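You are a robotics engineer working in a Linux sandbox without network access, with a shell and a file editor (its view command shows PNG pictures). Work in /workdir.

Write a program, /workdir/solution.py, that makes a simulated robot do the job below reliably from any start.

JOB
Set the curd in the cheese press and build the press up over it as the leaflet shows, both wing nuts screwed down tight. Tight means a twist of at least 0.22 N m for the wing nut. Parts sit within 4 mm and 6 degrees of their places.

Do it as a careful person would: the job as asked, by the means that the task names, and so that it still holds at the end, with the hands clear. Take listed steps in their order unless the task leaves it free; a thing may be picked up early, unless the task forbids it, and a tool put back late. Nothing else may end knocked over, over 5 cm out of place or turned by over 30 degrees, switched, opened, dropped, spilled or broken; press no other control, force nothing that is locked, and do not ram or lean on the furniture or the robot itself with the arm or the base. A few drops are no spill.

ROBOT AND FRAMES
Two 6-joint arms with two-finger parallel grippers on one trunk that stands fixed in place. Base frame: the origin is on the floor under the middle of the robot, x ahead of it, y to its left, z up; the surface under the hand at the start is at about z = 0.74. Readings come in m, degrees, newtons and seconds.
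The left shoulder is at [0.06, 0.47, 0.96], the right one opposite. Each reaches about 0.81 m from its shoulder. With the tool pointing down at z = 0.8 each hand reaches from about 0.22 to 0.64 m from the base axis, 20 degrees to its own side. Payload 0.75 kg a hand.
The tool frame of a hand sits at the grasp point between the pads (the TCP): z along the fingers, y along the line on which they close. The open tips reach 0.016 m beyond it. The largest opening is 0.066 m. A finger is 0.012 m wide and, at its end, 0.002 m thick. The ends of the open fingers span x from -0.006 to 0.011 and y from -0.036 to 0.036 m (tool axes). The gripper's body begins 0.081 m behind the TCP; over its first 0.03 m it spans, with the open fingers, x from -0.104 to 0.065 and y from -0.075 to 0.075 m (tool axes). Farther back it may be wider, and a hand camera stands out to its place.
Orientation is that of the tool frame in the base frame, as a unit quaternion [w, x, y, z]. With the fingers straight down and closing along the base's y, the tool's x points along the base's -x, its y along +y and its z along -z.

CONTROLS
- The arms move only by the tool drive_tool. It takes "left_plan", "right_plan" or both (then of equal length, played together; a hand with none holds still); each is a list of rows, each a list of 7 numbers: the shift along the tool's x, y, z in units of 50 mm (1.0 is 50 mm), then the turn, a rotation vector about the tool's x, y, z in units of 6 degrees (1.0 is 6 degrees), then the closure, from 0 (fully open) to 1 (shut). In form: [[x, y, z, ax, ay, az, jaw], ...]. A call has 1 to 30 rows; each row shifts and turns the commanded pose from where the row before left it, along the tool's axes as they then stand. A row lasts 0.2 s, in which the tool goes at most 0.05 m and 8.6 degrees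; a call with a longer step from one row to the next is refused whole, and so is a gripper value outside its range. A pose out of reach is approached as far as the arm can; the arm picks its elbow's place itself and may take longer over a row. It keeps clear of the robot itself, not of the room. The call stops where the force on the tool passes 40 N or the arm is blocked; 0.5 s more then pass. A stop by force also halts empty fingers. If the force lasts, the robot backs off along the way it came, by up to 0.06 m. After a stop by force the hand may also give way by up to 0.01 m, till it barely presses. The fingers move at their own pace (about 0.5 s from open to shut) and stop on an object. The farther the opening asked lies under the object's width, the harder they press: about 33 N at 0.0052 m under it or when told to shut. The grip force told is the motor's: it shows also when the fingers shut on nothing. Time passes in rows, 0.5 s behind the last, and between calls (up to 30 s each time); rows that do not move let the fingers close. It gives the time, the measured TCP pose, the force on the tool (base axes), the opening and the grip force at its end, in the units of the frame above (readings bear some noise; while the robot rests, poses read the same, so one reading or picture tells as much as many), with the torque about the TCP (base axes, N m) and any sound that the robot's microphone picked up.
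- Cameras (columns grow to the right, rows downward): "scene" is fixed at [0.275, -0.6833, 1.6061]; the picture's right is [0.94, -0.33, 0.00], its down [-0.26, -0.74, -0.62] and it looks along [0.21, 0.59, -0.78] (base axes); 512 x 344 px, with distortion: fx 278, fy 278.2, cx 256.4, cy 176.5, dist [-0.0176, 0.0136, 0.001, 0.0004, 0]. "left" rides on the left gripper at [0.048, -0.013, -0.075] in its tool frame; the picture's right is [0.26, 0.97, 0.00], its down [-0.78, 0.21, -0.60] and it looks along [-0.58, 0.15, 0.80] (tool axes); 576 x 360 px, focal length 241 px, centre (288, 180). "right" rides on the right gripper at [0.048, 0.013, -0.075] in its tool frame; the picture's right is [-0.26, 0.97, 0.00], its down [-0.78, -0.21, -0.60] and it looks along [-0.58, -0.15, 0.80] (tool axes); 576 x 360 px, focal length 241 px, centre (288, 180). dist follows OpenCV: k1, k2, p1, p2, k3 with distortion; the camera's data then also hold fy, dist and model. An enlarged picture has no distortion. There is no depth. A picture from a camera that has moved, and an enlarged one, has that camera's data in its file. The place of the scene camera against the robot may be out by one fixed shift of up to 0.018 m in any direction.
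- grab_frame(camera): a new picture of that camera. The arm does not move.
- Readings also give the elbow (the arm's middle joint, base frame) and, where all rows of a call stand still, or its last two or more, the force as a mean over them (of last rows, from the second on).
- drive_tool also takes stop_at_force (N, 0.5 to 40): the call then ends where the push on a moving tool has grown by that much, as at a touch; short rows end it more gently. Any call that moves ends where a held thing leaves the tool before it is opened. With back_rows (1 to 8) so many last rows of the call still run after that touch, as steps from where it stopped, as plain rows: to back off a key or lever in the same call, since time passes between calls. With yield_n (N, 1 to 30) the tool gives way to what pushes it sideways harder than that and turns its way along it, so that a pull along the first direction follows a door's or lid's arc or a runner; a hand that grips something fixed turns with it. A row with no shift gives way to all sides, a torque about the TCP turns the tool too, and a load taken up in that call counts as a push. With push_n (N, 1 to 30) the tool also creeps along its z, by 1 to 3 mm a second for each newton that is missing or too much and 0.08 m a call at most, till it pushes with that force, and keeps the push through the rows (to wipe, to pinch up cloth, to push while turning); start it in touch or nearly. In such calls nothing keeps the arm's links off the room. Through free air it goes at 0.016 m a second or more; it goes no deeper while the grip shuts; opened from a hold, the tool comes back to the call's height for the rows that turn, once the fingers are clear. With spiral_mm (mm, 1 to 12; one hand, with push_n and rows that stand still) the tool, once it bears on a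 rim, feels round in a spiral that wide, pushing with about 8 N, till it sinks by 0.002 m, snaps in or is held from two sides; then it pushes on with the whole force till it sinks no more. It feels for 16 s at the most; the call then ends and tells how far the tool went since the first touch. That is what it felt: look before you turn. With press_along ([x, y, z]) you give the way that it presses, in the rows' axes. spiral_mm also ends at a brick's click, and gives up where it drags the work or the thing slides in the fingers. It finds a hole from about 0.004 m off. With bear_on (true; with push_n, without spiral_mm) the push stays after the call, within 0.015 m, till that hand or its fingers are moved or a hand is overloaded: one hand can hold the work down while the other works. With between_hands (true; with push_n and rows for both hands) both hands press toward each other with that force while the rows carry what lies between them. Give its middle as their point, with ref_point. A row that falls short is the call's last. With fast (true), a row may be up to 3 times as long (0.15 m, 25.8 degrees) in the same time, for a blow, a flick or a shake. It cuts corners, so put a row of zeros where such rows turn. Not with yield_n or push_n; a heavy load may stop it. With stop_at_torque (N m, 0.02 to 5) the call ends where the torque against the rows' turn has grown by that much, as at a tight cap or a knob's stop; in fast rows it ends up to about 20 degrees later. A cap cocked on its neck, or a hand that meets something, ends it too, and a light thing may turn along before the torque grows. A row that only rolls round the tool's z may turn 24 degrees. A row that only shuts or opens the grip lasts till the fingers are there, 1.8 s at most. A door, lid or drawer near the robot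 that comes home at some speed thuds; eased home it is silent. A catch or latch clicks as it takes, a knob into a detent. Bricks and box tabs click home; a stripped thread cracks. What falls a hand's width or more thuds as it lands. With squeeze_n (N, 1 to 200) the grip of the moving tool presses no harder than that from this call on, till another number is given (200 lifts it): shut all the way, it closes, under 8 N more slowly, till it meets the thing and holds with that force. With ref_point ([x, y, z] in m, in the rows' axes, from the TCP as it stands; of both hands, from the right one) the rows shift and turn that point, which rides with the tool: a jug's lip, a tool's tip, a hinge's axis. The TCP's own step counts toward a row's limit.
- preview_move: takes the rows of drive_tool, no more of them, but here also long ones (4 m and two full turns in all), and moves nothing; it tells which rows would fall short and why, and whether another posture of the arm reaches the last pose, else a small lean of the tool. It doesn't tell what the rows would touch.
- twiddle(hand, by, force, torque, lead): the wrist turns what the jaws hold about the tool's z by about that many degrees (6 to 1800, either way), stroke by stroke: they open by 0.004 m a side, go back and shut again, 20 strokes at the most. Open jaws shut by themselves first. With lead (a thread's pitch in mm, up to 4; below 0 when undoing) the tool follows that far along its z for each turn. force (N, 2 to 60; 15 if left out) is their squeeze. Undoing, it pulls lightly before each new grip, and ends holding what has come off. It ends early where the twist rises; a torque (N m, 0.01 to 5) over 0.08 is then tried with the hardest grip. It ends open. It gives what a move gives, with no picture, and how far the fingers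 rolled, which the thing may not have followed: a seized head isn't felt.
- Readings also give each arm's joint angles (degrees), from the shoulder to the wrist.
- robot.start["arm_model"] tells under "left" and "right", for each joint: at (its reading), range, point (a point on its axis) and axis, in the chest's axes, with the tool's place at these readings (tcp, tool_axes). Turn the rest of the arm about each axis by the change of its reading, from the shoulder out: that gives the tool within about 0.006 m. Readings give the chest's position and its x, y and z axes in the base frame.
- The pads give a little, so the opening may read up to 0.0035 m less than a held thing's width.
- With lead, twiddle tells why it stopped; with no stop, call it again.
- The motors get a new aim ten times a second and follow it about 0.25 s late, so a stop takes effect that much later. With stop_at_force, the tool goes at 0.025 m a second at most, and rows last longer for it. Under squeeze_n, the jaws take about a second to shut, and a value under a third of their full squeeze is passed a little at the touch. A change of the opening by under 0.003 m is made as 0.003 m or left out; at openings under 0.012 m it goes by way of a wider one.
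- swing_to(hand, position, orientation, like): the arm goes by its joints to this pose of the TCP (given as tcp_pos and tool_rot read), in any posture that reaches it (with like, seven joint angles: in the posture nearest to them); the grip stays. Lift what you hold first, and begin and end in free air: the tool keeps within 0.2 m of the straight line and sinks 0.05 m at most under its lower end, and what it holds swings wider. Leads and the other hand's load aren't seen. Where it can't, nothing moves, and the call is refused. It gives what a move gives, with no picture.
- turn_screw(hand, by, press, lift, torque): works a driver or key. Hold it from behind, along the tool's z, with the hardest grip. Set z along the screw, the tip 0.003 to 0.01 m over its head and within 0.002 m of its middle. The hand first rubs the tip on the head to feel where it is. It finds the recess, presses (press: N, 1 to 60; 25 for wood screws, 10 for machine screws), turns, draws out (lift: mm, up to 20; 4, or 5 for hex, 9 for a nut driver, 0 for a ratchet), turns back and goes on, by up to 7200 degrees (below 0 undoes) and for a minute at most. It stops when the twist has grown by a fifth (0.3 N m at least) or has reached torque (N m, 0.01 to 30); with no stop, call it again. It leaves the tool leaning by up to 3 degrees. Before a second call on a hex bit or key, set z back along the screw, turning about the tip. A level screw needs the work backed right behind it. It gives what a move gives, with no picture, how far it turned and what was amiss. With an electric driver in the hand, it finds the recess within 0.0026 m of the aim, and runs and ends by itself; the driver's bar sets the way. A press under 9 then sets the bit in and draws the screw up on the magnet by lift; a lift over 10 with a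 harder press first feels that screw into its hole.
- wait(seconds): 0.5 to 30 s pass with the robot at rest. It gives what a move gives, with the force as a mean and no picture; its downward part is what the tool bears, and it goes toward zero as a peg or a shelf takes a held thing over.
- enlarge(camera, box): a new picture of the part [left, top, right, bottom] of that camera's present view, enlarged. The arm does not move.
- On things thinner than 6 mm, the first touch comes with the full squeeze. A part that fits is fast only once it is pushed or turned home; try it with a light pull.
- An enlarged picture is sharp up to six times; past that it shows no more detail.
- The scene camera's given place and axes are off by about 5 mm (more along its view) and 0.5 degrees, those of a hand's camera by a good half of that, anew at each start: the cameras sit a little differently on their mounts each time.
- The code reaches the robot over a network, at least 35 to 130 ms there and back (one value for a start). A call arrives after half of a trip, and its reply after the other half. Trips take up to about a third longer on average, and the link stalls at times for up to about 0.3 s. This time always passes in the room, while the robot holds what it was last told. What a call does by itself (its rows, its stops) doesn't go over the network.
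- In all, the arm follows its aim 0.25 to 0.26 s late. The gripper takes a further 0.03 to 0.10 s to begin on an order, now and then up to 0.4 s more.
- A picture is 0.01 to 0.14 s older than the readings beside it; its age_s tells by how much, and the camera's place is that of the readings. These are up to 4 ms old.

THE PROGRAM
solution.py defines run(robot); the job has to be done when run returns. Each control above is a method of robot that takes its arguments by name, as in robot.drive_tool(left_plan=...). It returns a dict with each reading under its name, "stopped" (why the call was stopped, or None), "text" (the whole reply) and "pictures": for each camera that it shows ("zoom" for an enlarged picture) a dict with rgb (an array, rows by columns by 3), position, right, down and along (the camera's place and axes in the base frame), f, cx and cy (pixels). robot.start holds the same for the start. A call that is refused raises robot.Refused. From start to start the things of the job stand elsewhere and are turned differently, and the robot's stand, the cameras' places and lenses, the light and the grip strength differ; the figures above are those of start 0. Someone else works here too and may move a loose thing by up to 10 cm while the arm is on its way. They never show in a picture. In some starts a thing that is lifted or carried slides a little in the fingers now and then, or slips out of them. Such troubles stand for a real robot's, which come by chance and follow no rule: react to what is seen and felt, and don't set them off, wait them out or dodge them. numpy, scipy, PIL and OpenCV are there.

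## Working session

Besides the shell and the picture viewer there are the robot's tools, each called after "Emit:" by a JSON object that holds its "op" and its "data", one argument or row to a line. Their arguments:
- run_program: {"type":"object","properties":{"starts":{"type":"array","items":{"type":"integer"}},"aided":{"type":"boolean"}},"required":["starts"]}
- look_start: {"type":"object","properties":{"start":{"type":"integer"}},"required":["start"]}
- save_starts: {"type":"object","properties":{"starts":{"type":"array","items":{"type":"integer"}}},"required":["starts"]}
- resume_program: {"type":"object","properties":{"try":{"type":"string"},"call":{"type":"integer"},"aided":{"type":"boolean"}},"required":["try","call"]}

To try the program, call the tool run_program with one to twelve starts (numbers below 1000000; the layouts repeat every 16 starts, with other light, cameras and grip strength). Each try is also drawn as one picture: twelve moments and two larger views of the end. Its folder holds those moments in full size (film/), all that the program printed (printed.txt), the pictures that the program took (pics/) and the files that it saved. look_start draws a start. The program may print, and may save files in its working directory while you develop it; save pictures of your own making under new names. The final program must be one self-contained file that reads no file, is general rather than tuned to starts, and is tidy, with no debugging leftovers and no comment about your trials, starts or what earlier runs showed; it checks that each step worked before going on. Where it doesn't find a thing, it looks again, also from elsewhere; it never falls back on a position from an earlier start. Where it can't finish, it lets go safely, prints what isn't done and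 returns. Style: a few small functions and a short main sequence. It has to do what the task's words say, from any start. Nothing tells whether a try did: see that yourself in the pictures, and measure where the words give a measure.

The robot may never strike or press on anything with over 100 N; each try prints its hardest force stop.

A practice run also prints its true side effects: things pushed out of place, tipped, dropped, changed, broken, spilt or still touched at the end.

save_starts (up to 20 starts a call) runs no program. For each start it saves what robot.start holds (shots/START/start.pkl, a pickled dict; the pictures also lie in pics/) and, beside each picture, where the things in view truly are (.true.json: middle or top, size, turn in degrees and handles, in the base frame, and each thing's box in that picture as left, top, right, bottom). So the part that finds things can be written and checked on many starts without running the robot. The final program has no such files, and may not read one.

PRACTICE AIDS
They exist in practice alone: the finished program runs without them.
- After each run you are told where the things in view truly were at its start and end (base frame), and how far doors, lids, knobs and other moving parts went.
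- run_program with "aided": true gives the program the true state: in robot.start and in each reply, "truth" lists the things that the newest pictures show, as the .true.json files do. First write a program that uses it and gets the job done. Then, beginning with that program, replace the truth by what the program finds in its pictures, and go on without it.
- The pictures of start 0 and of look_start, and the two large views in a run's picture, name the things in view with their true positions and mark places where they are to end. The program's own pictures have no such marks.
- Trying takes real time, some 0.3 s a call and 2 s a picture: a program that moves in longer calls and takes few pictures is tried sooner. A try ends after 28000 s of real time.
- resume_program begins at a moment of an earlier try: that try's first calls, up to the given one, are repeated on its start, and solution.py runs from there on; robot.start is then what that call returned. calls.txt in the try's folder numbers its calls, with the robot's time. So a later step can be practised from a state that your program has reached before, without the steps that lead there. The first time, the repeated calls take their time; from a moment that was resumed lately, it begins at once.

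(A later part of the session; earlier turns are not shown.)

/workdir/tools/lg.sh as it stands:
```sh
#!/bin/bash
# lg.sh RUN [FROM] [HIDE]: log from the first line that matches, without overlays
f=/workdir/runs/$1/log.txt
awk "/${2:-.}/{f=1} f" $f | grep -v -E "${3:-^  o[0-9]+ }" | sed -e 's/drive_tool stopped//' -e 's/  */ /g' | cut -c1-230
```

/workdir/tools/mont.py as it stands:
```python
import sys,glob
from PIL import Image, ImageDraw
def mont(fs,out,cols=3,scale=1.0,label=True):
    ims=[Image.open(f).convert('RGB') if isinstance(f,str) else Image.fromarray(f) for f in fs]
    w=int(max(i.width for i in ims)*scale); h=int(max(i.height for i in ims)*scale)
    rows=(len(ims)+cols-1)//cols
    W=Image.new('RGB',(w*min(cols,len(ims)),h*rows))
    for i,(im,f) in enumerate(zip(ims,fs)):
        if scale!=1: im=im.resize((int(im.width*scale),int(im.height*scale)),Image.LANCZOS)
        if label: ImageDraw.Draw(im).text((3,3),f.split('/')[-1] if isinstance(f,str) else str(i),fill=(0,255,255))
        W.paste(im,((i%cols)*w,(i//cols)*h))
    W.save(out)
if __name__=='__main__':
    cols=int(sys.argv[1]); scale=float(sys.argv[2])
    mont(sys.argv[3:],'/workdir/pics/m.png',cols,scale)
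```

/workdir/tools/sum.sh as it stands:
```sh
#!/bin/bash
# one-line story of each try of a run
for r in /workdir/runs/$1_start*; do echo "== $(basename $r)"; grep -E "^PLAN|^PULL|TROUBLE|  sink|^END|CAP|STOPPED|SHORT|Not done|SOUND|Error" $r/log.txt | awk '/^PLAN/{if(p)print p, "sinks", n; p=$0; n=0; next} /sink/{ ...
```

Emit:
{"op": "run_program", "data": {
  "starts": [33,35,36,39,57,50],
  "aided": true
}}

```text
start 33: the program ran to its end; ended at 1609 s after 710 calls; force stops 0; side effects: none; picture: runs/038_start33/film.png
truly, at the start (base frame, m): press base middle [0.392, -0.069, 0.857], turned -86.0 degrees; whey dish middle [0.271, 0.181, 0.752], turned -89.0 degrees; curd hoop middle [0.587, 0.068, 0.777], turned 99.0 degrees; round follower middle [0.373, 0.335, 0.756], turned -43.0 degrees; pusher block middle [0.231, 0.355, 0.762], turned -173.0 degrees; cross bar middle [0.224, -0.275, 0.749], turned -93.0 degrees; coil spring middle [0.541, -0.06, 0.76], turned -9.0 degrees; coil spring middle [0.524, -0.023, 0.76], turned 0.0 degrees; cross bar middle [0.284, -0.36, 0.749], turned -89.0 degrees; brass washer middle [0.449, -0.36, 0.757], turned -84.0 degrees; brass washer middle [0.455, -0.415, 0.757], turned -84.0 degrees; wing nut middle [0.42, -0.496, 0.748], turned -109.0 degrees; wing nut middle [0.381, -0.298, 0.756], turned 10.0 degrees; press parts board middle [0.422, -0.343, 0.751], turned -84.0 degrees; leaflet middle [0.69, -0.277, 0.873], turned -87.0 degrees
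truly, at the end (base frame, m): press base middle [0.392, -0.069, 0.857], turned -86.0 degrees; whey dish middle [0.394, -0.069, 0.778], turned 159.0 degrees; curd hoop middle [0.394, -0.069, 0.807], turned 102.0 degrees; round follower middle [0.395, -0.07, 0.834], turned 48.0 degrees; pusher block middle [0.395, -0.07, 0.854], turned -83.0 degrees; cross bar middle [0.229, -0.276, 0.749], turned -93.0 degrees; coil spring middle [0.385, 0.026, 0.915], turned 13.0 degrees; cross bar middle [0.391, -0.069, 0.886], turned 94.0 degrees; brass washer middle [0.449, -0.36, 0.757], turned -84.0 degrees; brass washer middle [0.455, -0.415, 0.757], turned -84.0 degrees; wing nut middle [0.42, -0.496, 0.748], turned -109.0 degrees; wing nut middle [0.381, -0.298, 0.756], turned 10.0 degrees

start 35: the program ran to its end; ended at 2367 s after 1073 calls; force stops 0; side effects: none; picture: runs/038_start35/film.png
truly, at the start (base frame, m): press base middle [0.393, 0.031, 0.857], turned -93.0 degrees; whey dish middle [0.28, 0.263, 0.752], turned -91.0 degrees; curd hoop middle [0.58, 0.236, 0.777], turned 161.0 degrees; round follower middle [0.522, 0.427, 0.756], turned 103.0 degrees; pusher block middle [0.325, 0.443, 0.762], turned 125.0 degrees; cross bar middle [0.269, -0.269, 0.749], turned -86.0 degrees; coil spring middle [0.579, -0.141, 0.76], turned -81.0 degrees; coil spring middle [0.232, 0.04, 0.76], turned 133.0 degrees; cross bar middle [0.351, -0.27, 0.749], turned -96.0 degrees; brass washer middle [0.487, -0.249, 0.757], turned -90.0 degrees; brass washer middle [0.487, -0.304, 0.757], turned -90.0 degrees; wing nut middle [0.529, -0.194, 0.748], turned 144.0 degrees; wing nut middle [0.567, -0.353, 0.748], turned 42.0 degrees; press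 parts board middle [0.462, -0.229, 0.751], turned -90.0 degrees; leaflet middle [0.729, -0.302, 0.873], turned -88.0 degrees
truly, at the end (base frame, m): press base middle [0.393, 0.031, 0.857], turned -93.0 degrees; whey dish middle [0.395, 0.031, 0.777], turned -157.0 degrees; curd hoop middle [0.395, 0.031, 0.807], turned 114.0 degrees; round follower middle [0.395, 0.03, 0.833], turned 40.0 degrees; pusher block middle [0.394, 0.03, 0.854], turned 1.0 degrees; cross bar middle [0.393, 0.031, 0.943], turned 87.0 degrees; coil spring middle [0.398, 0.126, 0.915], turned 173.0 degrees; cross bar middle [0.393, 0.032, 0.885], turned 87.0 degrees; brass washer middle [0.399, 0.127, 0.954], turned -126.0 degrees; brass washer middle [0.389, -0.063, 0.953], turned -33.0 degrees; wing nut middle [0.398, 0.126, 0.966], turned 118.0 degrees; wing nut middle [0.388, -0.064, 0.965], turned -28.0 degrees

start 36: the program ran to its end; ended at 2151 s after 1017 calls; force stops 0; side effects: none; picture: runs/038_start36/film.png
truly, at the start (base frame, m): press base middle [0.37, 0.042, 0.857], turned -92.0 degrees; whey dish middle [0.387, 0.283, 0.752], turned -108.0 degrees; curd hoop middle [0.699, 0.183, 0.777], turned 28.0 degrees; round follower middle [0.649, 0.397, 0.756], turned 118.0 degrees; pusher block middle [0.352, 0.422, 0.762], turned -2.0 degrees; cross bar middle [0.277, -0.291, 0.749], turned 85.0 degrees; coil spring middle [0.448, -0.34, 0.76], turned -82.0 degrees; coil spring middle [0.628, 0.024, 0.76], turned -82.0 degrees; cross bar middle [0.372, -0.235, 0.749], turned -75.0 degrees; brass washer middle [0.584, -0.245, 0.757], turned -87.0 degrees; brass washer middle [0.587, -0.3, 0.757], turned -87.0 degrees; wing nut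 middle [0.449, -0.393, 0.748], turned 155.0 degrees; press parts board middle [0.558, -0.226, 0.751], turned -87.0 degrees
truly, at the end (base frame, m): press base middle [0.369, 0.042, 0.857], turned -92.0 degrees; whey dish middle [0.369, 0.042, 0.778], turned -137.0 degrees; curd hoop middle [0.368, 0.042, 0.807], turned 26.0 degrees; round follower middle [0.368, 0.041, 0.833], turned 55.0 degrees; pusher block middle [0.368, 0.041, 0.854], turned -48.0 degrees; cross bar middle [0.37, 0.042, 0.943], turned -92.0 degrees; coil spring middle [0.366, -0.054, 0.914], turned 65.0 degrees; coil spring middle [0.373, 0.136, 0.914], turned 156.0 degrees; cross bar middle [0.369, 0.042, 0.885], turned 88.0 degrees; brass washer middle [0.373, 0.137, 0.954], turned -91.0 degrees; brass washer middle [0.366, -0.053, 0.953], turned -146.0 degrees; wing nut middle [0.365, -0.053, 0.965], turned -11.0 degrees; wing nut middle [0.373, 0.137, 0.966], turned 110.0 degrees

start 39: the program ran to its end; ended at 2660 s after 1197 calls; force stops 3, the hardest at 51 N; side effects: none; picture: runs/038_start39/film.png
truly, at the start (base frame, m): press base middle [0.465, 0.05, 0.857], turned -90.0 degrees; whey dish middle [0.344, 0.277, 0.752], turned 96.0 degrees; curd hoop middle [0.652, 0.078, 0.777], turned -15.0 degrees; round follower middle [0.446, 0.463, 0.756], turned 115.0 degrees; pusher block middle [0.301, 0.424, 0.762], turned -61.0 degrees; cross bar middle [0.306, -0.166, 0.749], turned 89.0 degrees; coil spring middle [0.496, -0.373, 0.76], turned -56.0 degrees; coil spring middle [0.607, -0.068, 0.76], turned 17.0 degrees; cross bar middle [0.383, -0.278, 0.749], turned -102.0 degrees; brass washer middle [0.553, -0.244, 0.757], turned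 -86.0 degrees; brass washer middle [0.557, -0.299, 0.757], turned -86.0 degrees; wing nut middle [0.524, -0.104, 0.748], turned 179.0 degrees; wing nut middle [0.589, -0.373, 0.748], turned -23.0 degrees; press parts board middle [0.527, -0.226, 0.751], turned -86.0 degrees; leaflet middle [0.762, -0.273, 0.873], turned -90.0 degrees
truly, at the end (base frame, m): press base middle [0.465, 0.05, 0.857], turned -90.0 degrees; whey dish middle [0.467, 0.049, 0.778], turned 63.0 degrees; curd hoop middle [0.467, 0.05, 0.807], turned 16.0 degrees; round follower middle [0.469, 0.05, 0.833], turned 52.0 degrees; pusher block middle [0.47, 0.05, 0.854], turned -167.0 degrees; cross bar middle [0.465, 0.049, 0.885], turned 90.0 degrees; coil spring middle [0.466, 0.144, 0.914], turned 111.0 degrees; cross bar middle [0.466, 0.05, 0.943], turned 90.0 degrees; brass washer middle [0.466, 0.144, 0.954], turned -25.0 degrees; brass washer middle [0.465, -0.045, 0.953], turned 51.0 degrees; wing nut middle [0.466, 0.145, 0.966], turned 79.0 degrees; wing nut middle [0.465, -0.045, 0.965], turned -27.0 degrees

start 57: the program ran to its end; ended at 2193 s after 1083 calls; force stops 0; side effects: none; picture: runs/038_start57/film.png
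truly, at the start (base frame, m): press base middle [0.358, -0.091, 0.857], turned -97.0 degrees; whey dish middle [0.336, 0.14, 0.752], turned -88.0 degrees; curd hoop middle [0.569, 0.177, 0.777], turned 17.0 degrees; round follower middle [0.323, 0.323, 0.756], turned -149.0 degrees; pusher block middle [0.567, 0.059, 0.762], turned -168.0 degrees; cross bar middle [0.232, -0.419, 0.749], turned -91.0 degrees; coil spring middle [0.506, -0.293, 0.76], turned 95.0 degrees; coil spring middle [0.409, -0.534, 0.76], turned 14.0 degrees; cross bar middle [0.304, -0.428, 0.749], turned -90.0 degrees; brass washer middle [0.436, -0.398, 0.757], turned -90.0 degrees; brass washer middle [0.436, -0.453, 0.757], turned -90.0 degrees; wing nut middle [0.352, -0.5, 0.748], turned -91.0 degrees; wing nut middle [0.383, -0.396, 0.756], turned 176.0 degrees; press parts board middle [0.411, -0.378, 0.751], turned -90.0 degrees; leaflet middle [0.651, -0.388, 0.873], turned -97.0 degrees
truly, at the end (base frame, m): press base middle [0.359, -0.091, 0.857], turned -97.0 degrees; whey dish middle [0.36, -0.092, 0.778], turned -139.0 degrees; curd hoop middle [0.359, -0.091, 0.807], turned -37.0 degrees; round follower middle [0.36, -0.092, 0.834], turned -51.0 degrees; pusher block middle [0.36, -0.092, 0.854], turned -145.0 degrees; cross bar middle [0.196, -0.467, 0.749], turned -97.0 degrees; coil spring middle [0.369, 0.003, 0.915], turned -45.0 degrees; coil spring middle [0.347, -0.186, 0.915], turned 63.0 degrees; cross bar middle [0.359, -0.091, 0.886], turned -97.0 degrees; brass washer middle [0.436, -0.398, 0.757], turned -90.0 degrees; brass washer middle [0.436, -0.453, 0.757], turned -90.0 degrees; wing nut middle [0.352, -0.5, 0.748], turned -91.0 degrees; wing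 nut middle [0.383, -0.396, 0.756], turned 176.0 degrees

start 50: the program ran to its end; ended at 2607 s after 1288 calls; force stops 0; side effects: none; picture: runs/038_start50/film.png
truly, at the start (base frame, m): press base middle [0.456, -0.005, 0.857], turned 98.0 degrees; whey dish middle [0.314, 0.252, 0.752], turned -79.0 degrees; curd hoop middle [0.497, 0.244, 0.777], turned -53.0 degrees; round follower middle [0.486, 0.405, 0.756], turned 93.0 degrees; pusher block middle [0.367, 0.461, 0.762], turned 46.0 degrees; cross bar middle [0.306, -0.266, 0.749], turned -92.0 degrees; coil spring middle [0.224, -0.128, 0.76], turned 169.0 degrees; coil spring middle [0.572, -0.232, 0.76], turned 12.0 degrees; cross bar middle [0.257, 0.017, 0.749], turned -84.0 degrees; brass washer middle [0.451, -0.342, 0.757], turned -85.0 degrees; brass washer middle [0.456, -0.397, 0.757], turned -85.0 degrees; wing nut middle [0.546, -0.317, 0.748], turned 51.0 degrees; wing nut middle [0.366, -0.396, 0.747], turned -118.0 degrees; press parts board middle [0.424, -0.324, 0.751], turned -85.0 degrees; leaflet middle [0.723, -0.205, 0.873], turned -91.0 degrees
truly, at the end (base frame, m): press base middle [0.458, -0.004, 0.857], turned 99.0 degrees; whey dish middle [0.458, -0.005, 0.777], turned -142.0 degrees; curd hoop middle [0.458, -0.006, 0.807], turned -89.0 degrees; round follower middle [0.46, -0.006, 0.833], turned 88.0 degrees; pusher block middle [0.46, -0.007, 0.854], turned 130.0 degrees; cross bar middle [0.457, -0.005, 0.943], turned 99.0 degrees; coil spring middle [0.442, 0.089, 0.913], turned 94.0 degrees; coil spring middle [0.473, -0.098, 0.915], turned 9.0 degrees; cross bar middle [0.458, -0.005, 0.885], turned -81.0 degrees; brass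 washer middle [0.442, 0.089, 0.953], turned 58.0 degrees; brass washer middle [0.473, -0.098, 0.954], turned -172.0 degrees; wing nut middle [0.442, 0.09, 0.965], turned 60.0 degrees; wing nut middle [0.473, -0.098, 0.966], turned -61.0 degrees
```

```bash
cd /workdir; tools/sum.sh 038; tail -n 3 runs/038_start*/printed.txt | cut -c1-200
```

```text
== 038_start33
dish l10 2;hoop l20 1;follower l20 5;block l20 2;bar r20 via 0;!the bar was missed by the fingers @338;bar r20 via 0;!the bar was missed by the fingers @363;bar r10 12;spring r30 9;spring r20 8;!no hand can take a bar to its place @524;bar r20 via 0;!the bar was missed by the fingers @549;bar r20 via 0;!the bar was missed by the fingers @574;bar r20 via 0;!the bar was missed by the fingers @600;bar r20 via 0;!the bar was missed by the fingers @628;bar r20 via 0;!the bar was missed by the fingers @655;bar r20 via 0;!the bar was missed by the fingers @682;bar r20 via 0;!the bar was missed by the fingers @707;Not done from fitting a bar on: the bar was missed by the fingers.;END [710] t 1701;

== 038_start35
dish l0 1;hoop l0 1;follower l10 4;block l10 3;bar r30 9;spring l0 11;spring r20 7;bar r30 8;washer r50 0;!the washer was missed by the fingers @525;washer r50 0;!the washer is not where it was @549;washer r50 2;washer r10 3;nut r90 via 0;!the nut is not where it was @644;nut r90 via 0;nut r70 1;nut r70 5; STOP@992 the held thing lef; STOP@999 the torque grew by; STOP@1024 the torque grew by; STOP@1025 the held thing lef; STOP@1043 the torque grew by; STOP@1046 the held thing lef; STOP@1062 the torque grew by; STOP@1067 the held thing lef;END [1073] t 2763;

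== 038_start36
dish l0 2;hoop l30 6;follower l10 5;block l0 3;bar r20 11;spring l40 7;spring r10 8;bar r20 5;washer r40 2;washer r10 2;nut r94 via 0;nut r90 via 0;nut r60 2;nut r50 2; STOP@946 the torque grew by; STOP@972 the torque grew by; STOP@990 the torque grew by; STOP@992 the held thing lef; STOP@1010 the torque grew by; STOP@1012 the held thing lef;END [1017] t 2517;

== 038_start39
dish l0 2;hoop l40 1;follower l10 5;block l10 3;bar l30 17;spring r40 via 0;spring l10 10;spring r20 13;bar r40 16;washer r0 via 0;washer l10 2;washer r20 2;nut r140 via 0;nut r60 0; STOP@721 the force on the t;!the nut cannot be reached @721;nut r60 0; STOP@749 the force on the t;!the nut cannot be reached @749;nut r60 0; STOP@780 the force on the t;!the nut cannot be reached @780;nut r90 via 0;nut l70 2;nut r40 2; STOP@1134 the torque grew by; STOP@1136 the held thing lef; STOP@1150 the torque grew by; STOP@1170 the torque grew by; STOP@1188 the torque grew by;END [1197] t 3055;

== 038_start50
dish l0 2;hoop l20 1;follower l20 5;block l20 2;bar r40 13;spring r50 14;spring r20 11;bar r40 8;washer r40 2;washer r10 2;nut r70 0;!the base is not where it was @627;nut r60 3;nut r90 via 0;nut r70 1; STOP@956 the held thing lef; STOP@971 the torque grew by; STOP@972 the held thing lef; STOP@985 the torque grew by; STOP@999 the torque grew by; STOP@1022 the torque grew by; STOP@1036 the torque grew by; STOP@1044 the held thing lef; STOP@1050 the torque grew by; STOP@1058 the held thing lef; STOP@1073 the torque grew by; STOP@1081 the held thing lef; STOP@1087 the torque grew by; STOP@1095 the held thing lef; STOP@1101 the torque grew by; STOP@1109 the held thing lef;!a nut does not go down its rod @1111; STOP@1131 the torque grew by; STOP@1138 the held thing lef; STOP@1153 the torque grew by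; STOP@1158 the held thing lef; STOP@1173 the torque grew by; STOP@1187 the torque grew by;!a nut does not go down its rod @1195; STOP@1222 the torque grew by; STOP@1227 the held thing lef; STOP@1243 the torque grew by; STOP@1244 the held thing lef; STOP@1251 the held thing lef; STOP@1258 the torque grew by; STOP@1263 the held thing lef; STOP@1279 the torque grew by;END [1288] t 3108;

== 038_start57
dish l10 1;hoop l20 1;follower l20 6;block l30 2;bar r0 10;spring r20 10;spring r10 9;bar r10 via 0;!the bar is not where it was @482;!a bar is not to be found @592;!a bar is not to be found @674;!a bar is not to be found @755;!a bar is not to be found @836;!a bar is not to be found @918;!a bar is not to be found @999;!a bar is not to be found @1080;Not done from fitting a bar on: a bar is not to be found.;END [1083] t 2172;

==> runs/038_start33/printed.txt <==

==> runs/038_start35/printed.txt <==

==> runs/038_start36/printed.txt <==

==> runs/038_start39/printed.txt <==

==> runs/038_start50/printed.txt <==

==> runs/038_start57/printed.txt <==
```

```bash
cd /workdir; tools/lg.sh 038_start33 "PLAN bar" "^  o0 " | head -24; echo; tools/lg.sh 038_start57 "PLAN bar.*via" "^  o0 " | head -24; ls runs/038_start33 | grep ck; ls runs/038_start57 | grep ck
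```

```text
PLAN bar [ 221. -275. 1.] tilt 1 yaw 87 right lean 20 [54. -3. 20.] via [ 0.54 -0.3 0.74] call 326
 o71 bar match 0.80 step [ 0.46 -0.08 0.04 0.08 -0.19 -0.02] call 329
 o72 bar match 0.79 step [ 0.35 0.01 0.06 0.1 -0.17 0.09] call 333
TROUBLE the bar was missed by the fingers call 338 in ['persist', 'fit_part', 'take', 'lost']
 o74 base match 0.70 step [-0.21 -0.01 -0.56 -0.25 0.01 0.01] call 343
 close base [389. -68. 118.] -> ['base 2.00 [389. -68. -1.] tilt 0 yaw 94'] call 343
 examined base True [389. -68. 0.] tilt 0 yaw 94 moved [-0. 0. 0.] call 343
 o76 bar match 0.87 step [-0.6 -0.19 -0.29 0.29 2.52 -0.06] call 353
 close bar [ 222. -276. 10.] -> ['bar 1.57 [ 222. -276. 0.] tilt 0 yaw 87'] call 353
SURVEY errors leaflet 1, board 1, bar 2, washer 1, washer 1, nut 1, spring 0, spring 1, nut 2, bar 2 call 353 t 977
PLAN bar [ 222. -276. 0.] tilt 0 yaw 87 right lean 20 [54. -3. 20.] via [ 0.54 -0.3 0.74] call 353
 o77 bar match 0.80 step [ 0.16 0.24 0.14 0.16 -0.13 -0.01] call 356
 o78 bar match 0.79 step [ 0.17 -0.27 0.03 0.04 -0.14 -0.06] call 358
TROUBLE the bar was missed by the fingers call 363 in ['persist', 'fit_part', 'take', 'lost']
 o80 base match 0.71 step [ 0.07 0.52 -0.27 -0.03 -0.16 0.21] call 368
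 close base [389. -68. 118.] -> ['base 2.04 [389. -67. -0.] tilt 0 yaw 95'] call 368
 examined base True [389. -67. -0.] tilt 0 yaw 95 moved [ 0. 1. -0.] call 368
 o82 bar match 0.87 step [-0.48 0.22 -1.4 0.34 1.25 -0.01] call 378
 close bar [ 223. -275. 10.] -> ['bar 1.58 [ 222. -275. -1.] tilt 1 yaw 87'] call 378
SURVEY errors leaflet 1, board 1, bar 2, washer 1, washer 2, nut 2, spring 1, spring 1, nut 3, bar 2 call 378 t 1037
PLAN bar [ 281. -360. 1.] tilt 1 yaw 91 right lean 10 [ 5. 0. 20.] final call 378
 o83 bar match 0.80 step [ 0.33 -0.46 0.27 0.12 -0.04 0.17] call 381
 o84 bar match 0.78 step [ 0.09 -0.26 0.22 0.08 -0.06 0.09] call 385
 o85 bar match 0.55 step [-0.06 0.09 -4.14 0.08 -0.1 -0.01] call 392

PLAN bar [ 234. -422. -0.] tilt 1 yaw 88 right lean 10 [ 4. -2. 20.] via [ 0.28 -0.36 0.74] call 477
 o134 bar match 0.47 step [-9.21 -0.08 0.05 0.02 -0.04 0.39] call 480
 o135 bar match 0.18 step [ 6.44 -0. 0.05 0.01 0.05 -0.78] call 482
TROUBLE the bar is not where it was call 482 in ['persist', 'fit_part', 'take', 'lost']
 o137 base match 0.65 step [-0.07 0.11 -0.54 0.1 -0.47 -0.23] call 487
 close base [362. -93. 118.] -> ['base 1.85 [362. -93. -1.] tilt 0 yaw 83'] call 487
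 examined base True [362. -93. 0.] tilt 0 yaw 83 moved [-0. 0. 0.] call 487
 o139 board match 0.74 step [-0.53 -0.34 -1.27 -0.58 -0.03 -0.03] call 491
 close board [ 414. -380. 11.] -> ['board 2.13 [ 413. -381. 0.] tilt 0 yaw -90'] call 491
 examined board True [ 413. -381. 0.] tilt 0 yaw -90 moved [-1. -0. 0.] call 491
 o141 bar match 0.42 step [-0.02 0.37 1.83 -3.31 -0.59 -0.45] call 501
 close bar [ 233. -469. 17.] -> ['bar 0.77 [ 233. -469. 10.] tilt 3 yaw 83'] call 501
 o143 bar match 0.32 step [ 0.36 0.82 0.38 -1.66 2.13 -0.6 ] call 505
 close bar [ 377. -369. 9.] -> ['bar 0.59 [ 377. -368. 0.] tilt 1 yaw 89'] call 505
 o145 bar match 0.33 step [ 3.57 -2.08 1.18 -0.61 -0.33 -0.24] call 513
 close bar [ 369. -361. 25.] -> ['bar 0.59 [ 373. -363. 17.] tilt 2 yaw 90'] call 513
 o147 bar match 0.32 step [ 8.74 -8.21 -0.8 -0.5 -10.54 -0.34] call 517
 close bar [ 369. -378. 25.] -> ['bar 0.59 [ 379. -387. 15.] tilt 13 yaw 90'] call 517
TROUBLE a bar is not to be found call 592 in ['run', 'persist', 'recover', 'survey']
SURVEY errors leaflet 3, board 1, washer 1, washer 2, nut 1, nut 1 call 592 t 1378
 o149 base match 0.69 step [ 0.53 -0.29 -0.3 -0.04 -0.38 -0.15] call 599
 close base [362. -93. 118.] -> ['base 1.97 [363. -93. -0.] tilt 0 yaw 83'] call 599
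 examined base True [363. -93. 0.] tilt 0 yaw 83 moved [ 1. -0. 0.] call 599
TROUBLE a bar is not to be found call 674 in ['run', 'persist', 'recover', 'survey']
ck0169_step0.pkl
ck0192_mouth0.pkl
ck0209_step1.pkl
ck0229_mouth1.pkl
ck0245_step2.pkl
ck0264_mouth2.pkl
ck0287_step3.pkl
ck0309_mouth3.pkl
ck0326_step4.pkl
ck0398_mouth4.pkl
ck0434_step5.pkl
ck0451_mouth5.pkl
ck0480_step6.pkl
ck0498_mouth6.pkl
ck0524_step7.pkl
o0011_block.jpg
o0012_block.jpg
o0059_block.jpg
o0060_block.jpg
o0061_block.jpg
o0064_block.jpg
o0065_block.jpg
o0066_block.jpg
o0069_block.jpg
o0070_block.jpg
ck0169_step0.pkl
ck0192_mouth0.pkl
ck0208_step1.pkl
ck0231_mouth1.pkl
ck0246_step2.pkl
ck0265_mouth2.pkl
ck0291_step3.pkl
ck0311_mouth3.pkl
ck0327_step4.pkl
ck0346_mouth4.pkl
ck0377_step5.pkl
ck0395_mouth5.pkl
ck0428_step6.pkl
ck0448_mouth6.pkl
ck0477_step7.pkl
o0011_block.jpg
o0012_block.jpg
o0063_block.jpg
o0064_block.jpg
o0065_block.jpg
o0068_block.jpg
o0069_block.jpg
o0070_block.jpg
o0073_block.jpg
o0074_block.jpg
```

View /workdir/runs/038_start57/film.png

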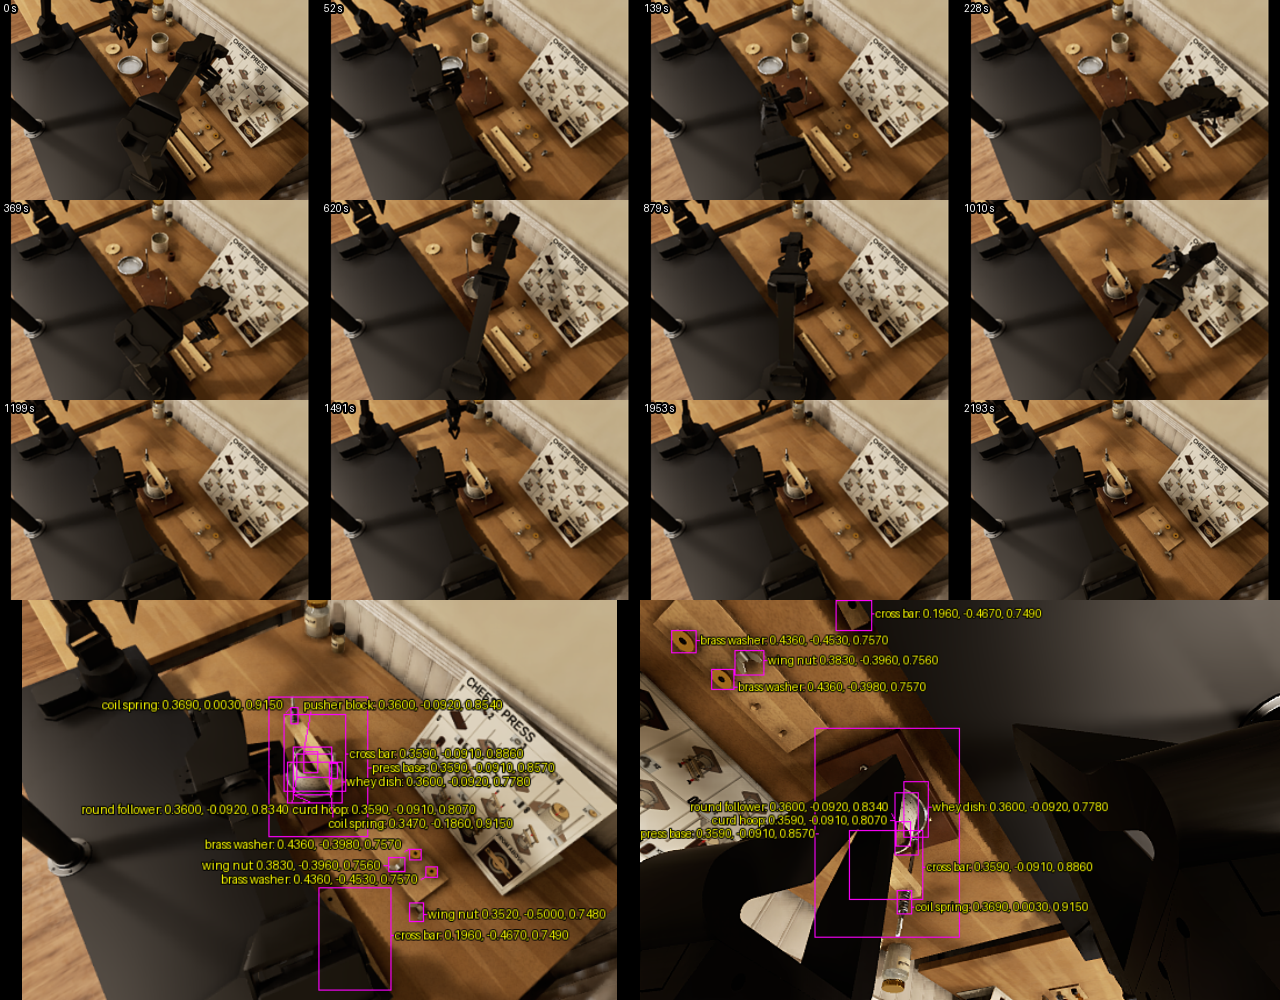

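```bash
cd /workdir; tools/lg.sh 038_start35 "PLAN washer" "^  o0 " | head -22; echo; tools/lg.sh 038_start39 "PLAN nut" "^  o0 " | head -42; echo; tools/lg.sh 038_start50 "PLAN nut" "^  o0 " | head -8; tools/lg.sh 038_start50 "PLAN nut" | grep -E "sighted|TROUBLE|twist|TRUTH" | cut -c1-150
```

```text
PLAN washer [ 499. -247. 19.] tilt 2 yaw 0 right lean 50 [-7. 0. 12.] final call 511
 o147 washer match 0.62 step [-0.15 -5.62 -0.61 0.23 0.08 0.08] call 515
 o148 washer match 0.62 step [-0.43 -0.95 -0.39 0.03 0.08 -0.08] call 520
TROUBLE the washer was missed by the fingers call 525 in ['persist', 'fit_part', 'take', 'lost']
 o150 base match 0.64 step [-0.17 0.04 0.97 0.41 -1.16 -0.06] call 531
 close base [405. 33. 118.] -> ['base 1.83 [405. 33. 1.] tilt 1 yaw 87'] call 531
 examined base True [405. 33. 0.] tilt 0 yaw 87 moved [-0. 0. 0.] call 531
 o152 board match 0.70 step [ 0.51 0.31 0.25 -0.17 0.01 0.25] call 536
 close board [ 475. -228. 11.] -> ['board 2.00 [ 476. -228. 0.] tilt 0 yaw -90'] call 536
 examined board True [ 476. -228. 0.] tilt 0 yaw -90 moved [1. 0. 0.] call 536
 o154 washer match 0.62 step [ -0.13 -0.92 -3.33 -15.65 -1.52 0.01] call 546
 close washer [ 501. -229. 17.] -> ['washer 1.39 [ 501. -230. 12.] tilt 17 yaw 0'] call 546
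SURVEY errors leaflet ?, board ?, washer 0, nut 2, nut 2, washer 18 call 546 t 1219
PLAN washer [ 501. -230. 12.] tilt 17 yaw 0 right lean 50 [-7. 0. 12.] final call 546
 o155 washer match 0.35 step [-0.51 0.07 0.02 -0.03 0. -0.06] call 549
TROUBLE the washer is not where it was call 549 in ['persist', 'fit_part', 'take', 'lost']
 o157 base match 0.63 step [-0.66 -0.4 0.14 0.21 -0.53 0.08] call 555
 close base [405. 33. 118.] -> ['base 1.80 [404. 32. 0.] tilt 1 yaw 87'] call 555
 examined base True [404. 32. 0.] tilt 0 yaw 87 moved [-1. -0. 0.] call 555
 o159 board match 0.69 step [-0.11 0.09 -0.12 0.36 0.35 0.16] call 562
 close board [ 476. -228. 11.] -> ['board 1.96 [ 475. -228. 0.] tilt 0 yaw -90'] call 562
 examined board True [ 475. -228. 0.] tilt 0 yaw -90 moved [-0. 0. 0.] call 562

PLAN nut [ 518. -116. 16.] tilt 131 yaw -92 right lean 140 [-11. 0. 9.] via [ 0.36 -0.29 0.75] call 691
 o208 nut match 0.61 step [-0.15 -0.41 -0.03 -0.04 0.03 1.4 ] call 694
 o209 nut match 0.54 step [-0.21 -0.14 0.09 0.01 0.04 -0.32] call 696
 o210 nut match 0.59 step [-0.04 0.74 -0.35 0.52 -0.01 0. ] call 704
 o212 nut match 0.66 step [ -2.52 -1.98 -0.33 0.38 -16.76 0.53] call 713
 close nut [ 360. -300. 8.] -> ['nut 1.84 [ 357. -292. 8.] tilt 90 yaw 2'] call 713
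 examined nut True [ 357. -292. 8.] tilt 90 yaw 2 moved [-3. -2. -0.] call 713
PLAN nut [ 357. -292. 8.] tilt 90 yaw 2 right lean 60 [-11. 0. 26.] final call 713
 o213 nut match 0.69 step [ 0.19 0.67 0.01 -0.09 -0.01 -0.38] call 716
 o214 nut match 0.70 step [-0.31 -0.31 0.08 -0.06 -0.01 0.03] call 719
 STOPPED call 721 stopped in row 3 (right hand): the force on the tool passed its limit of 3 [0.3548, -0.3253, 0.7582] [11.7, 22.1, 0.0, 142.4, 105.2, 25.1, -4.8]
TROUBLE the nut cannot be reached call 721 in ['persist', 'fit_part', 'take', 'lost']
 o216 base match 0.71 step [-0.21 0.06 0.52 -0.01 -0.15 -0.33] call 727
 close base [462. 47. 118.] -> ['base 2.04 [462. 47. 1.] tilt 0 yaw 89'] call 727
 examined base True [462. 47. 0.] tilt 0 yaw 89 moved [-0. 0. 0.] call 727
 o218 board match 0.72 step [-0.5 -0.5 -0.85 0.24 -0.06 -0.1 ] call 732
 close board [ 520. -231. 11.] -> ['board 2.06 [ 519. -231. 0.] tilt 0 yaw -87'] call 732
 examined board True [ 519. -231. 0.] tilt 0 yaw -87 moved [-1. -1. 0.] call 732
 o220 nut match 0.61 step [-0.23 -0.12 -1.55 -1.11 -9.77 1.03] call 742
 close nut [ 358. -302. 9.] -> ['nut 1.75 [ 358. -292. 7.] tilt 88 yaw -7'] call 742
SURVEY errors leaflet 8, board 5, nut 7, nut 240 call 742 t 1662
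PLAN nut [ 358. -292. 7.] tilt 88 yaw -7 right lean 60 [-11. 0. 26.] final call 742
 o221 nut match 0.66 step [ 0.72 1.71 0.18 0.02 0.02 -0.01] call 745
 o222 nut match 0.69 step [-0.58 -0.27 0.17 0.04 -0.02 1.03] call 747
 STOPPED call 749 stopped in row 3 (right hand): the force on the tool passed its limit of 3 [0.3548, -0.3256, 0.7587] [13.1, 21.2, 0.0, 142.6, 106.7, 22.6, -5.2]
TROUBLE the nut cannot be reached call 749 in ['persist', 'fit_part', 'take', 'lost']
 o224 base match 0.70 step [ 0.24 -0.51 0.03 -0.02 -0.13 -0.05] call 755
 close base [462. 47. 118.] -> ['base 2.00 [462. 46. 0.] tilt 0 yaw 89'] call 755
 examined base True [462. 46. 0.] tilt 0 yaw 89 moved [ 0. -1. 0.] call 755
 o226 board match 0.66 step [ 0.27 0.42 -1.01 0.06 0.29 0.19] call 760
 close board [ 519. -231. 11.] -> ['board 1.88 [ 520. -231. 0.] tilt 0 yaw -86'] call 760
 examined board True [ 520. -231. 0.] tilt 0 yaw -86 moved [0. 0. 0.] call 760
 o228 nut match 0.66 step [-0.79 0.04 -0.98 3.32 1.01 1.95] call 770
 close nut [ 357. -303. 9.] -> ['nut 1.83 [ 357. -292. 7.] tilt 91 yaw 2'] call 770
SURVEY errors leaflet 8, board 5, nut 7, nut 241 call 770 t 1737
PLAN nut [ 357. -292. 7.] tilt 91 yaw 2 right lean 60 [-11. 0. 26.] final call 770
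 o229 nut match 0.70 step [ 0.43 1.31 0.16 -0.13 0. 0.64] call 773
 o230 nut match 0.69 step [ 0.43 -0.3 0.2 -0.11 0.01 -0.18] call 776
 STOPPED call 780 stopped in row 3 (right hand): the force on the tool passed its limit of 3 [0.3553, -0.3267, 0.758] [11.2, 22.2, 0.0, 142.3, 104.2, 25.5, -4.1]
TROUBLE the nut cannot be reached call 780 in ['persist', 'fit_part', 'take', 'lost']
 o232 base match 0.71 step [ 0.29 0.6 0.16 0.05 -0.18 0.09] call 787
 close base [462. 46. 118.] -> ['base 2.04 [463. 47. 0.] tilt 0 yaw 89'] call 787

PLAN nut [ 542. -309. 9.] tilt 88 yaw -20 right lean 70 [-10. 0. 23.] final call 610
 o185 nut match 0.60 step [-0.02 0.56 0.21 -0.01 -0.01 -2.24] call 613
 o186 nut match 0.57 step [ 0.32 -0.27 0.16 -0.01 0.01 0.75] call 615
 o187 nut match 0.77 step [-1.24 -0.69 -0.84 -0.74 1.3 0.02] call 623
 o189 base match 0.25 step [-2.2 -1.95 1.08 0. -0. 0. ] call 627
TROUBLE the base is not where it was call 627 in ['run', 'persist', 'fit_part', 'find_mouth']
 o190 nut match 0.71 step [ 0.11 -0.03 0.17 -0.07 -0.29 0.25] call 630
 o192 nut match 0.65 step [ -0.04 4.2 0.01 -16.42 -0.37 -0.32] call 639
TROUBLE the base is not where it was call 627 in ['run', 'persist', 'fit_part', 'find_mouth']
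 sighted nut foot 224.1 [ 93.9 1.3 223.9] tilt 0.8 o207
 TRUTH [0.456, -0.005] 99.0 washer[94, 0, 213]/0 washer[-95, 0, 213]/0 nut[95, 0, 223]/0 t 1478
 sighted nut foot 222.9 [-95. 0. 222.8] tilt 0.3 o223
 TRUTH [0.456, -0.005] 99.0 washer[-95, 0, 213]/0 nut[95, 0, 223]/0 nut[-95, 1, 223]/0 t 1580
 sighted nut foot 224.7 [ 94.3 0.4 224.6] tilt 0.5 o227
 sighted nut foot 214.9 [ 94. 0.8 214.9] tilt 0.0 o245
 sighted nut foot 223.8 [-96. 0.4 223.7] tilt 0.6 o249
 twist False [-0.14 0.05 0.09] went 12.9
 twist False [-0.12 -0.06 0.46] went 8.0
 twist False [-0.23 0.19 0.5 ] went 9.8
 sighted nut foot 218.1 [-95.5 0.9 217.8] tilt 0.9 o266
 twist False [-0.1 -0.16 0.53] went 7.9
 twist False [-0.15 -0.03 0.58] went 11.5
 twist False [ 0.01 -0.3 0.5 ] went 5.9
 sighted nut foot 218.0 [-95.9 0.1 217.8] tilt 0.6 o273
 twist False [-0.01 -0.2 0.48] went 4.8
 twist False [-0.09 0.05 0.52] went 4.7
 twist False [-0.14 -0.1 0.53] went 7.4
TROUBLE a nut does not go down its rod call 1111 in ['run', 'persist', 'run_down']
 sighted nut foot 217.7 [-95.3 0.1 217.5] tilt 0.4 o282
 twist True [-0.18 0.05 0.62] went 6.1
 sighted nut foot 217.6 [-95.5 0.7 217.3] tilt 0.8 o287
 twist True [-0.22 -0.01 0.62] went 2.6
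 sighted nut foot 217.9 [-96.2 0.4 217.6] tilt 1.1 o292
 twist False [0.09 0.03 0.13] went 12.9
 twist True [-0.31 -0.12 0.63] went 4.6
TROUBLE a nut does not go down its rod call 1195 in ['run', 'persist', 'run_down']
 sighted nut foot 217.4 [-96.1 0.1 217.2] tilt 1.0 o300
 sighted nut foot 215.8 [ 94.3 0.7 215.7] tilt 0.5 o304
 twist True [ 0.29 -0.05 0.79] went 2.0
 sighted nut foot 217.4 [-95.8 0. 217.4] tilt 0.2 o309
 twist False [-0.04 0.17 0.58] went 8.6
 twist True [-0.15 0.06 0.63] went 3.2
 sighted nut foot 215.2 [ 94.4 0.8 215.1] tilt 0.7 o315
 twist True [ 0.09 -0.13 0.72] went 0.9
 TRUTH [0.458, -0.004] 99.0 washer[-95, 0, 213]/0 nut[95, 1, 214]/0 nut[-95, 0, 216]/0 t 3108
```

```bash
cd /workdir; grep -n -E "close (washer|nut|spring)|picked washer|SURVEY" runs/038_start35/log.txt | head -20 | cut -c1-220; grep -h -E "^PLAN washer" runs/03[58]_*/log.txt | cut -c1-100; python3 tools/mont.py 3 0.8 runs/038_start35/o014[78]* runs/038_start35/o015[45]* runs/038_start39/o021[34]* runs/038_start50/o018[89]* runs/038_start57/o0134*
```

```text
32:  o0 picked washer ['0.80(500,-248,16)', '0.76(500,-303,16)', '0.36(235,29,0)', '0.34(593,-137,0)', '0.00(502,-304,8)']
34:  o0 picked washer ['0.84(499,-302,19)', '0.81(499,-247,19)', '0.58(500,-247,21)', '0.53(499,-247,21)', '0.43(500,-247,16)']
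37:  close washer [ 500. -248.   18.] -> ['washer 1.80 [ 499. -247.   19.] tilt 2 yaw 0'] call 150
40:  o0 picked washer ['0.33(242,36,7)', '0.32(238,36,3)', '0.26(237,36,0)', '0.24(242,31,4)', '0.24(273,53,7)']
43:  close spring [242.  42.  20.] -> ['spring 1.70 [242.  40.  -1.] tilt 2 yaw 0'] call 155
45:  o0 picked washer ['0.29(590,-142,5)', '0.27(590,-146,9)', '0.25(592,-135,8)', '0.24(535,-190,2)', '0.22(610,-128,1)']
48:  close spring [ 591. -140.   21.] -> ['spring 1.93 [ 592. -139.   -1.] tilt 1 yaw 0'] call 160
51:  o0 picked washer ['0.37(553,-202,4)', '0.37(590,-143,4)', '0.35(553,-199,7)', '0.29(496,-246,34)', '0.27(594,-139,1)']
54:  close nut [ 541. -193.   10.] -> ['nut 1.63 [ 537. -201.    8.] tilt 89 yaw 69'] call 164
56:  o0 picked washer ['0.49(502,-260,17)', '0.49(503,-260,21)', '0.44(504,-314,25)', '0.43(505,-312,13)', '0.19(590,-345,0)']
59:  close nut [ 581. -352.   10.] -> ['nut 1.57 [ 573. -345.    9.] tilt 89 yaw 20'] call 168
60:SURVEY errors leaflet ?, board ?, dish 0, hoop 1, follower 1, bar 2, bar 2, block 1, washer 2, washer 1, spring 392, spring 2, nut 2, nut 2 call 168 t 644
249:  o0 picked washer ['0.69(501,-229,16)', '0.45(559,-196,-0)', '0.38(573,-363,8)', '0.36(579,-365,0)', '0.34(564,-357,16)']
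251:  o0 picked washer ['0.50(500,-230,13)', '0.48(501,-229,11)', '0.39(500,-229,16)', '0.19(547,-201,15)', '0.14(539,-221,4)']
254:  close washer [ 501. -229.   17.] -> ['washer 1.39 [ 501. -230.   12.] tilt 17 yaw 0'] call 546
255:SURVEY errors leaflet ?, board ?, washer 0, nut 2, nut 2, washer 18 call 546 t 1219
267:  o0 picked washer ['0.80(500,-229,16)', '0.36(577,-363,0)', '0.31(554,-199,17)', '0.28(499,-245,16)', '0.21(537,-221,8)']
269:  o0 picked washer ['0.68(501,-230,12)', '0.49(501,-229,12)', '0.35(501,-229,16)', '0.27(501,-230,12)', '0.15(538,-221,4)']
272:  close washer [ 500. -229.   17.] -> ['washer 1.90 [ 501. -230.   12.] tilt 20 yaw 0'] call 572
273:SURVEY errors leaflet ?, board ?, washer 1, nut 2, nut 2, washer 19 call 572 t 1282
PLAN washer [ 499. -349.   18.] tilt 1 yaw 0 right lean 40 [-5.  0. 13.] final call 712
PLAN washer [ 515. -402.   19.] tilt 2 yaw 84 right lean 0 [ 4.  0. 14.] final call 746
PLAN washer [ 533. -283.   16.] tilt 0 yaw -0 right lean 50 [-7.  0. 12.] final call 533
PLAN washer [ 536. -338.   16.] tilt 0 yaw -0 right lean 10 [ 2.  0. 14.] final call 570
PLAN washer [ 486. -311.   16.] tilt 4 yaw 0 right lean 50 [-7.  0. 12.] final call 730
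PLAN washer [ 486. -366.   16.] tilt 1 yaw -0 right lean 50 [-7.  0. 12.] final call 765
PLAN washer [ 558. -174.   -0.] tilt 0 yaw -0 right lean 10 [ 1.  0. 16.] via [ 0.3  -0.02  0.74] ca
PLAN washer [302. -18.   0.] tilt 2 yaw 0 left lean 0 [ 4.  0. 14.] final call 843
PLAN washer [ 544. -303.   17.] tilt 2 yaw -0 right lean 30 [-3.  0. 14.] final call 570
PLAN washer [ 544. -358.   17.] tilt 2 yaw -0 right lean 0 [ 4.  0. 14.] final call 606
PLAN washer [ 499. -247.   19.] tilt 2 yaw 0 right lean 50 [-7.  0. 12.] final call 511
PLAN washer [ 501. -230.   12.] tilt 17 yaw 0 right lean 50 [-7.  0. 12.] final call 546
PLAN washer [ 501. -230.   12.] tilt 20 yaw 0 right lean 50 [-7.  0. 12.] final call 572
PLAN washer [ 499. -302.   19.] tilt 1 yaw -0 right lean 10 [ 2.  0. 14.] final call 605
PLAN washer [ 582. -247.   12.] tilt 1 yaw -0 right lean 40 [-5.  0. 13.] final call 536
PLAN washer [ 585. -303.   11.] tilt 12 yaw 132 right lean 10 [ 2.  0. 14.] final call 573
PLAN washer [ 545. -249.   15.] tilt 0 yaw 0 right lean 0 [ 4.  0. 14.] via [0.3  0.   0.74] call 59
PLAN washer [302.   3.   3.] tilt 1 yaw 60 left lean 10 [ 2.  0. 14.] final call 621
PLAN washer [ 549. -304.   15.] tilt 5 yaw -168 right lean 20 [-1.  0. 14.] final call 653
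PLAN washer [ 456. -340.   16.] tilt 1 yaw 0 right lean 40 [-5.  0. 13.] final call 542
PLAN washer [ 461. -396.   16.] tilt 1 yaw 120 right lean 10 [ 2.  0. 14.] final call 576
```

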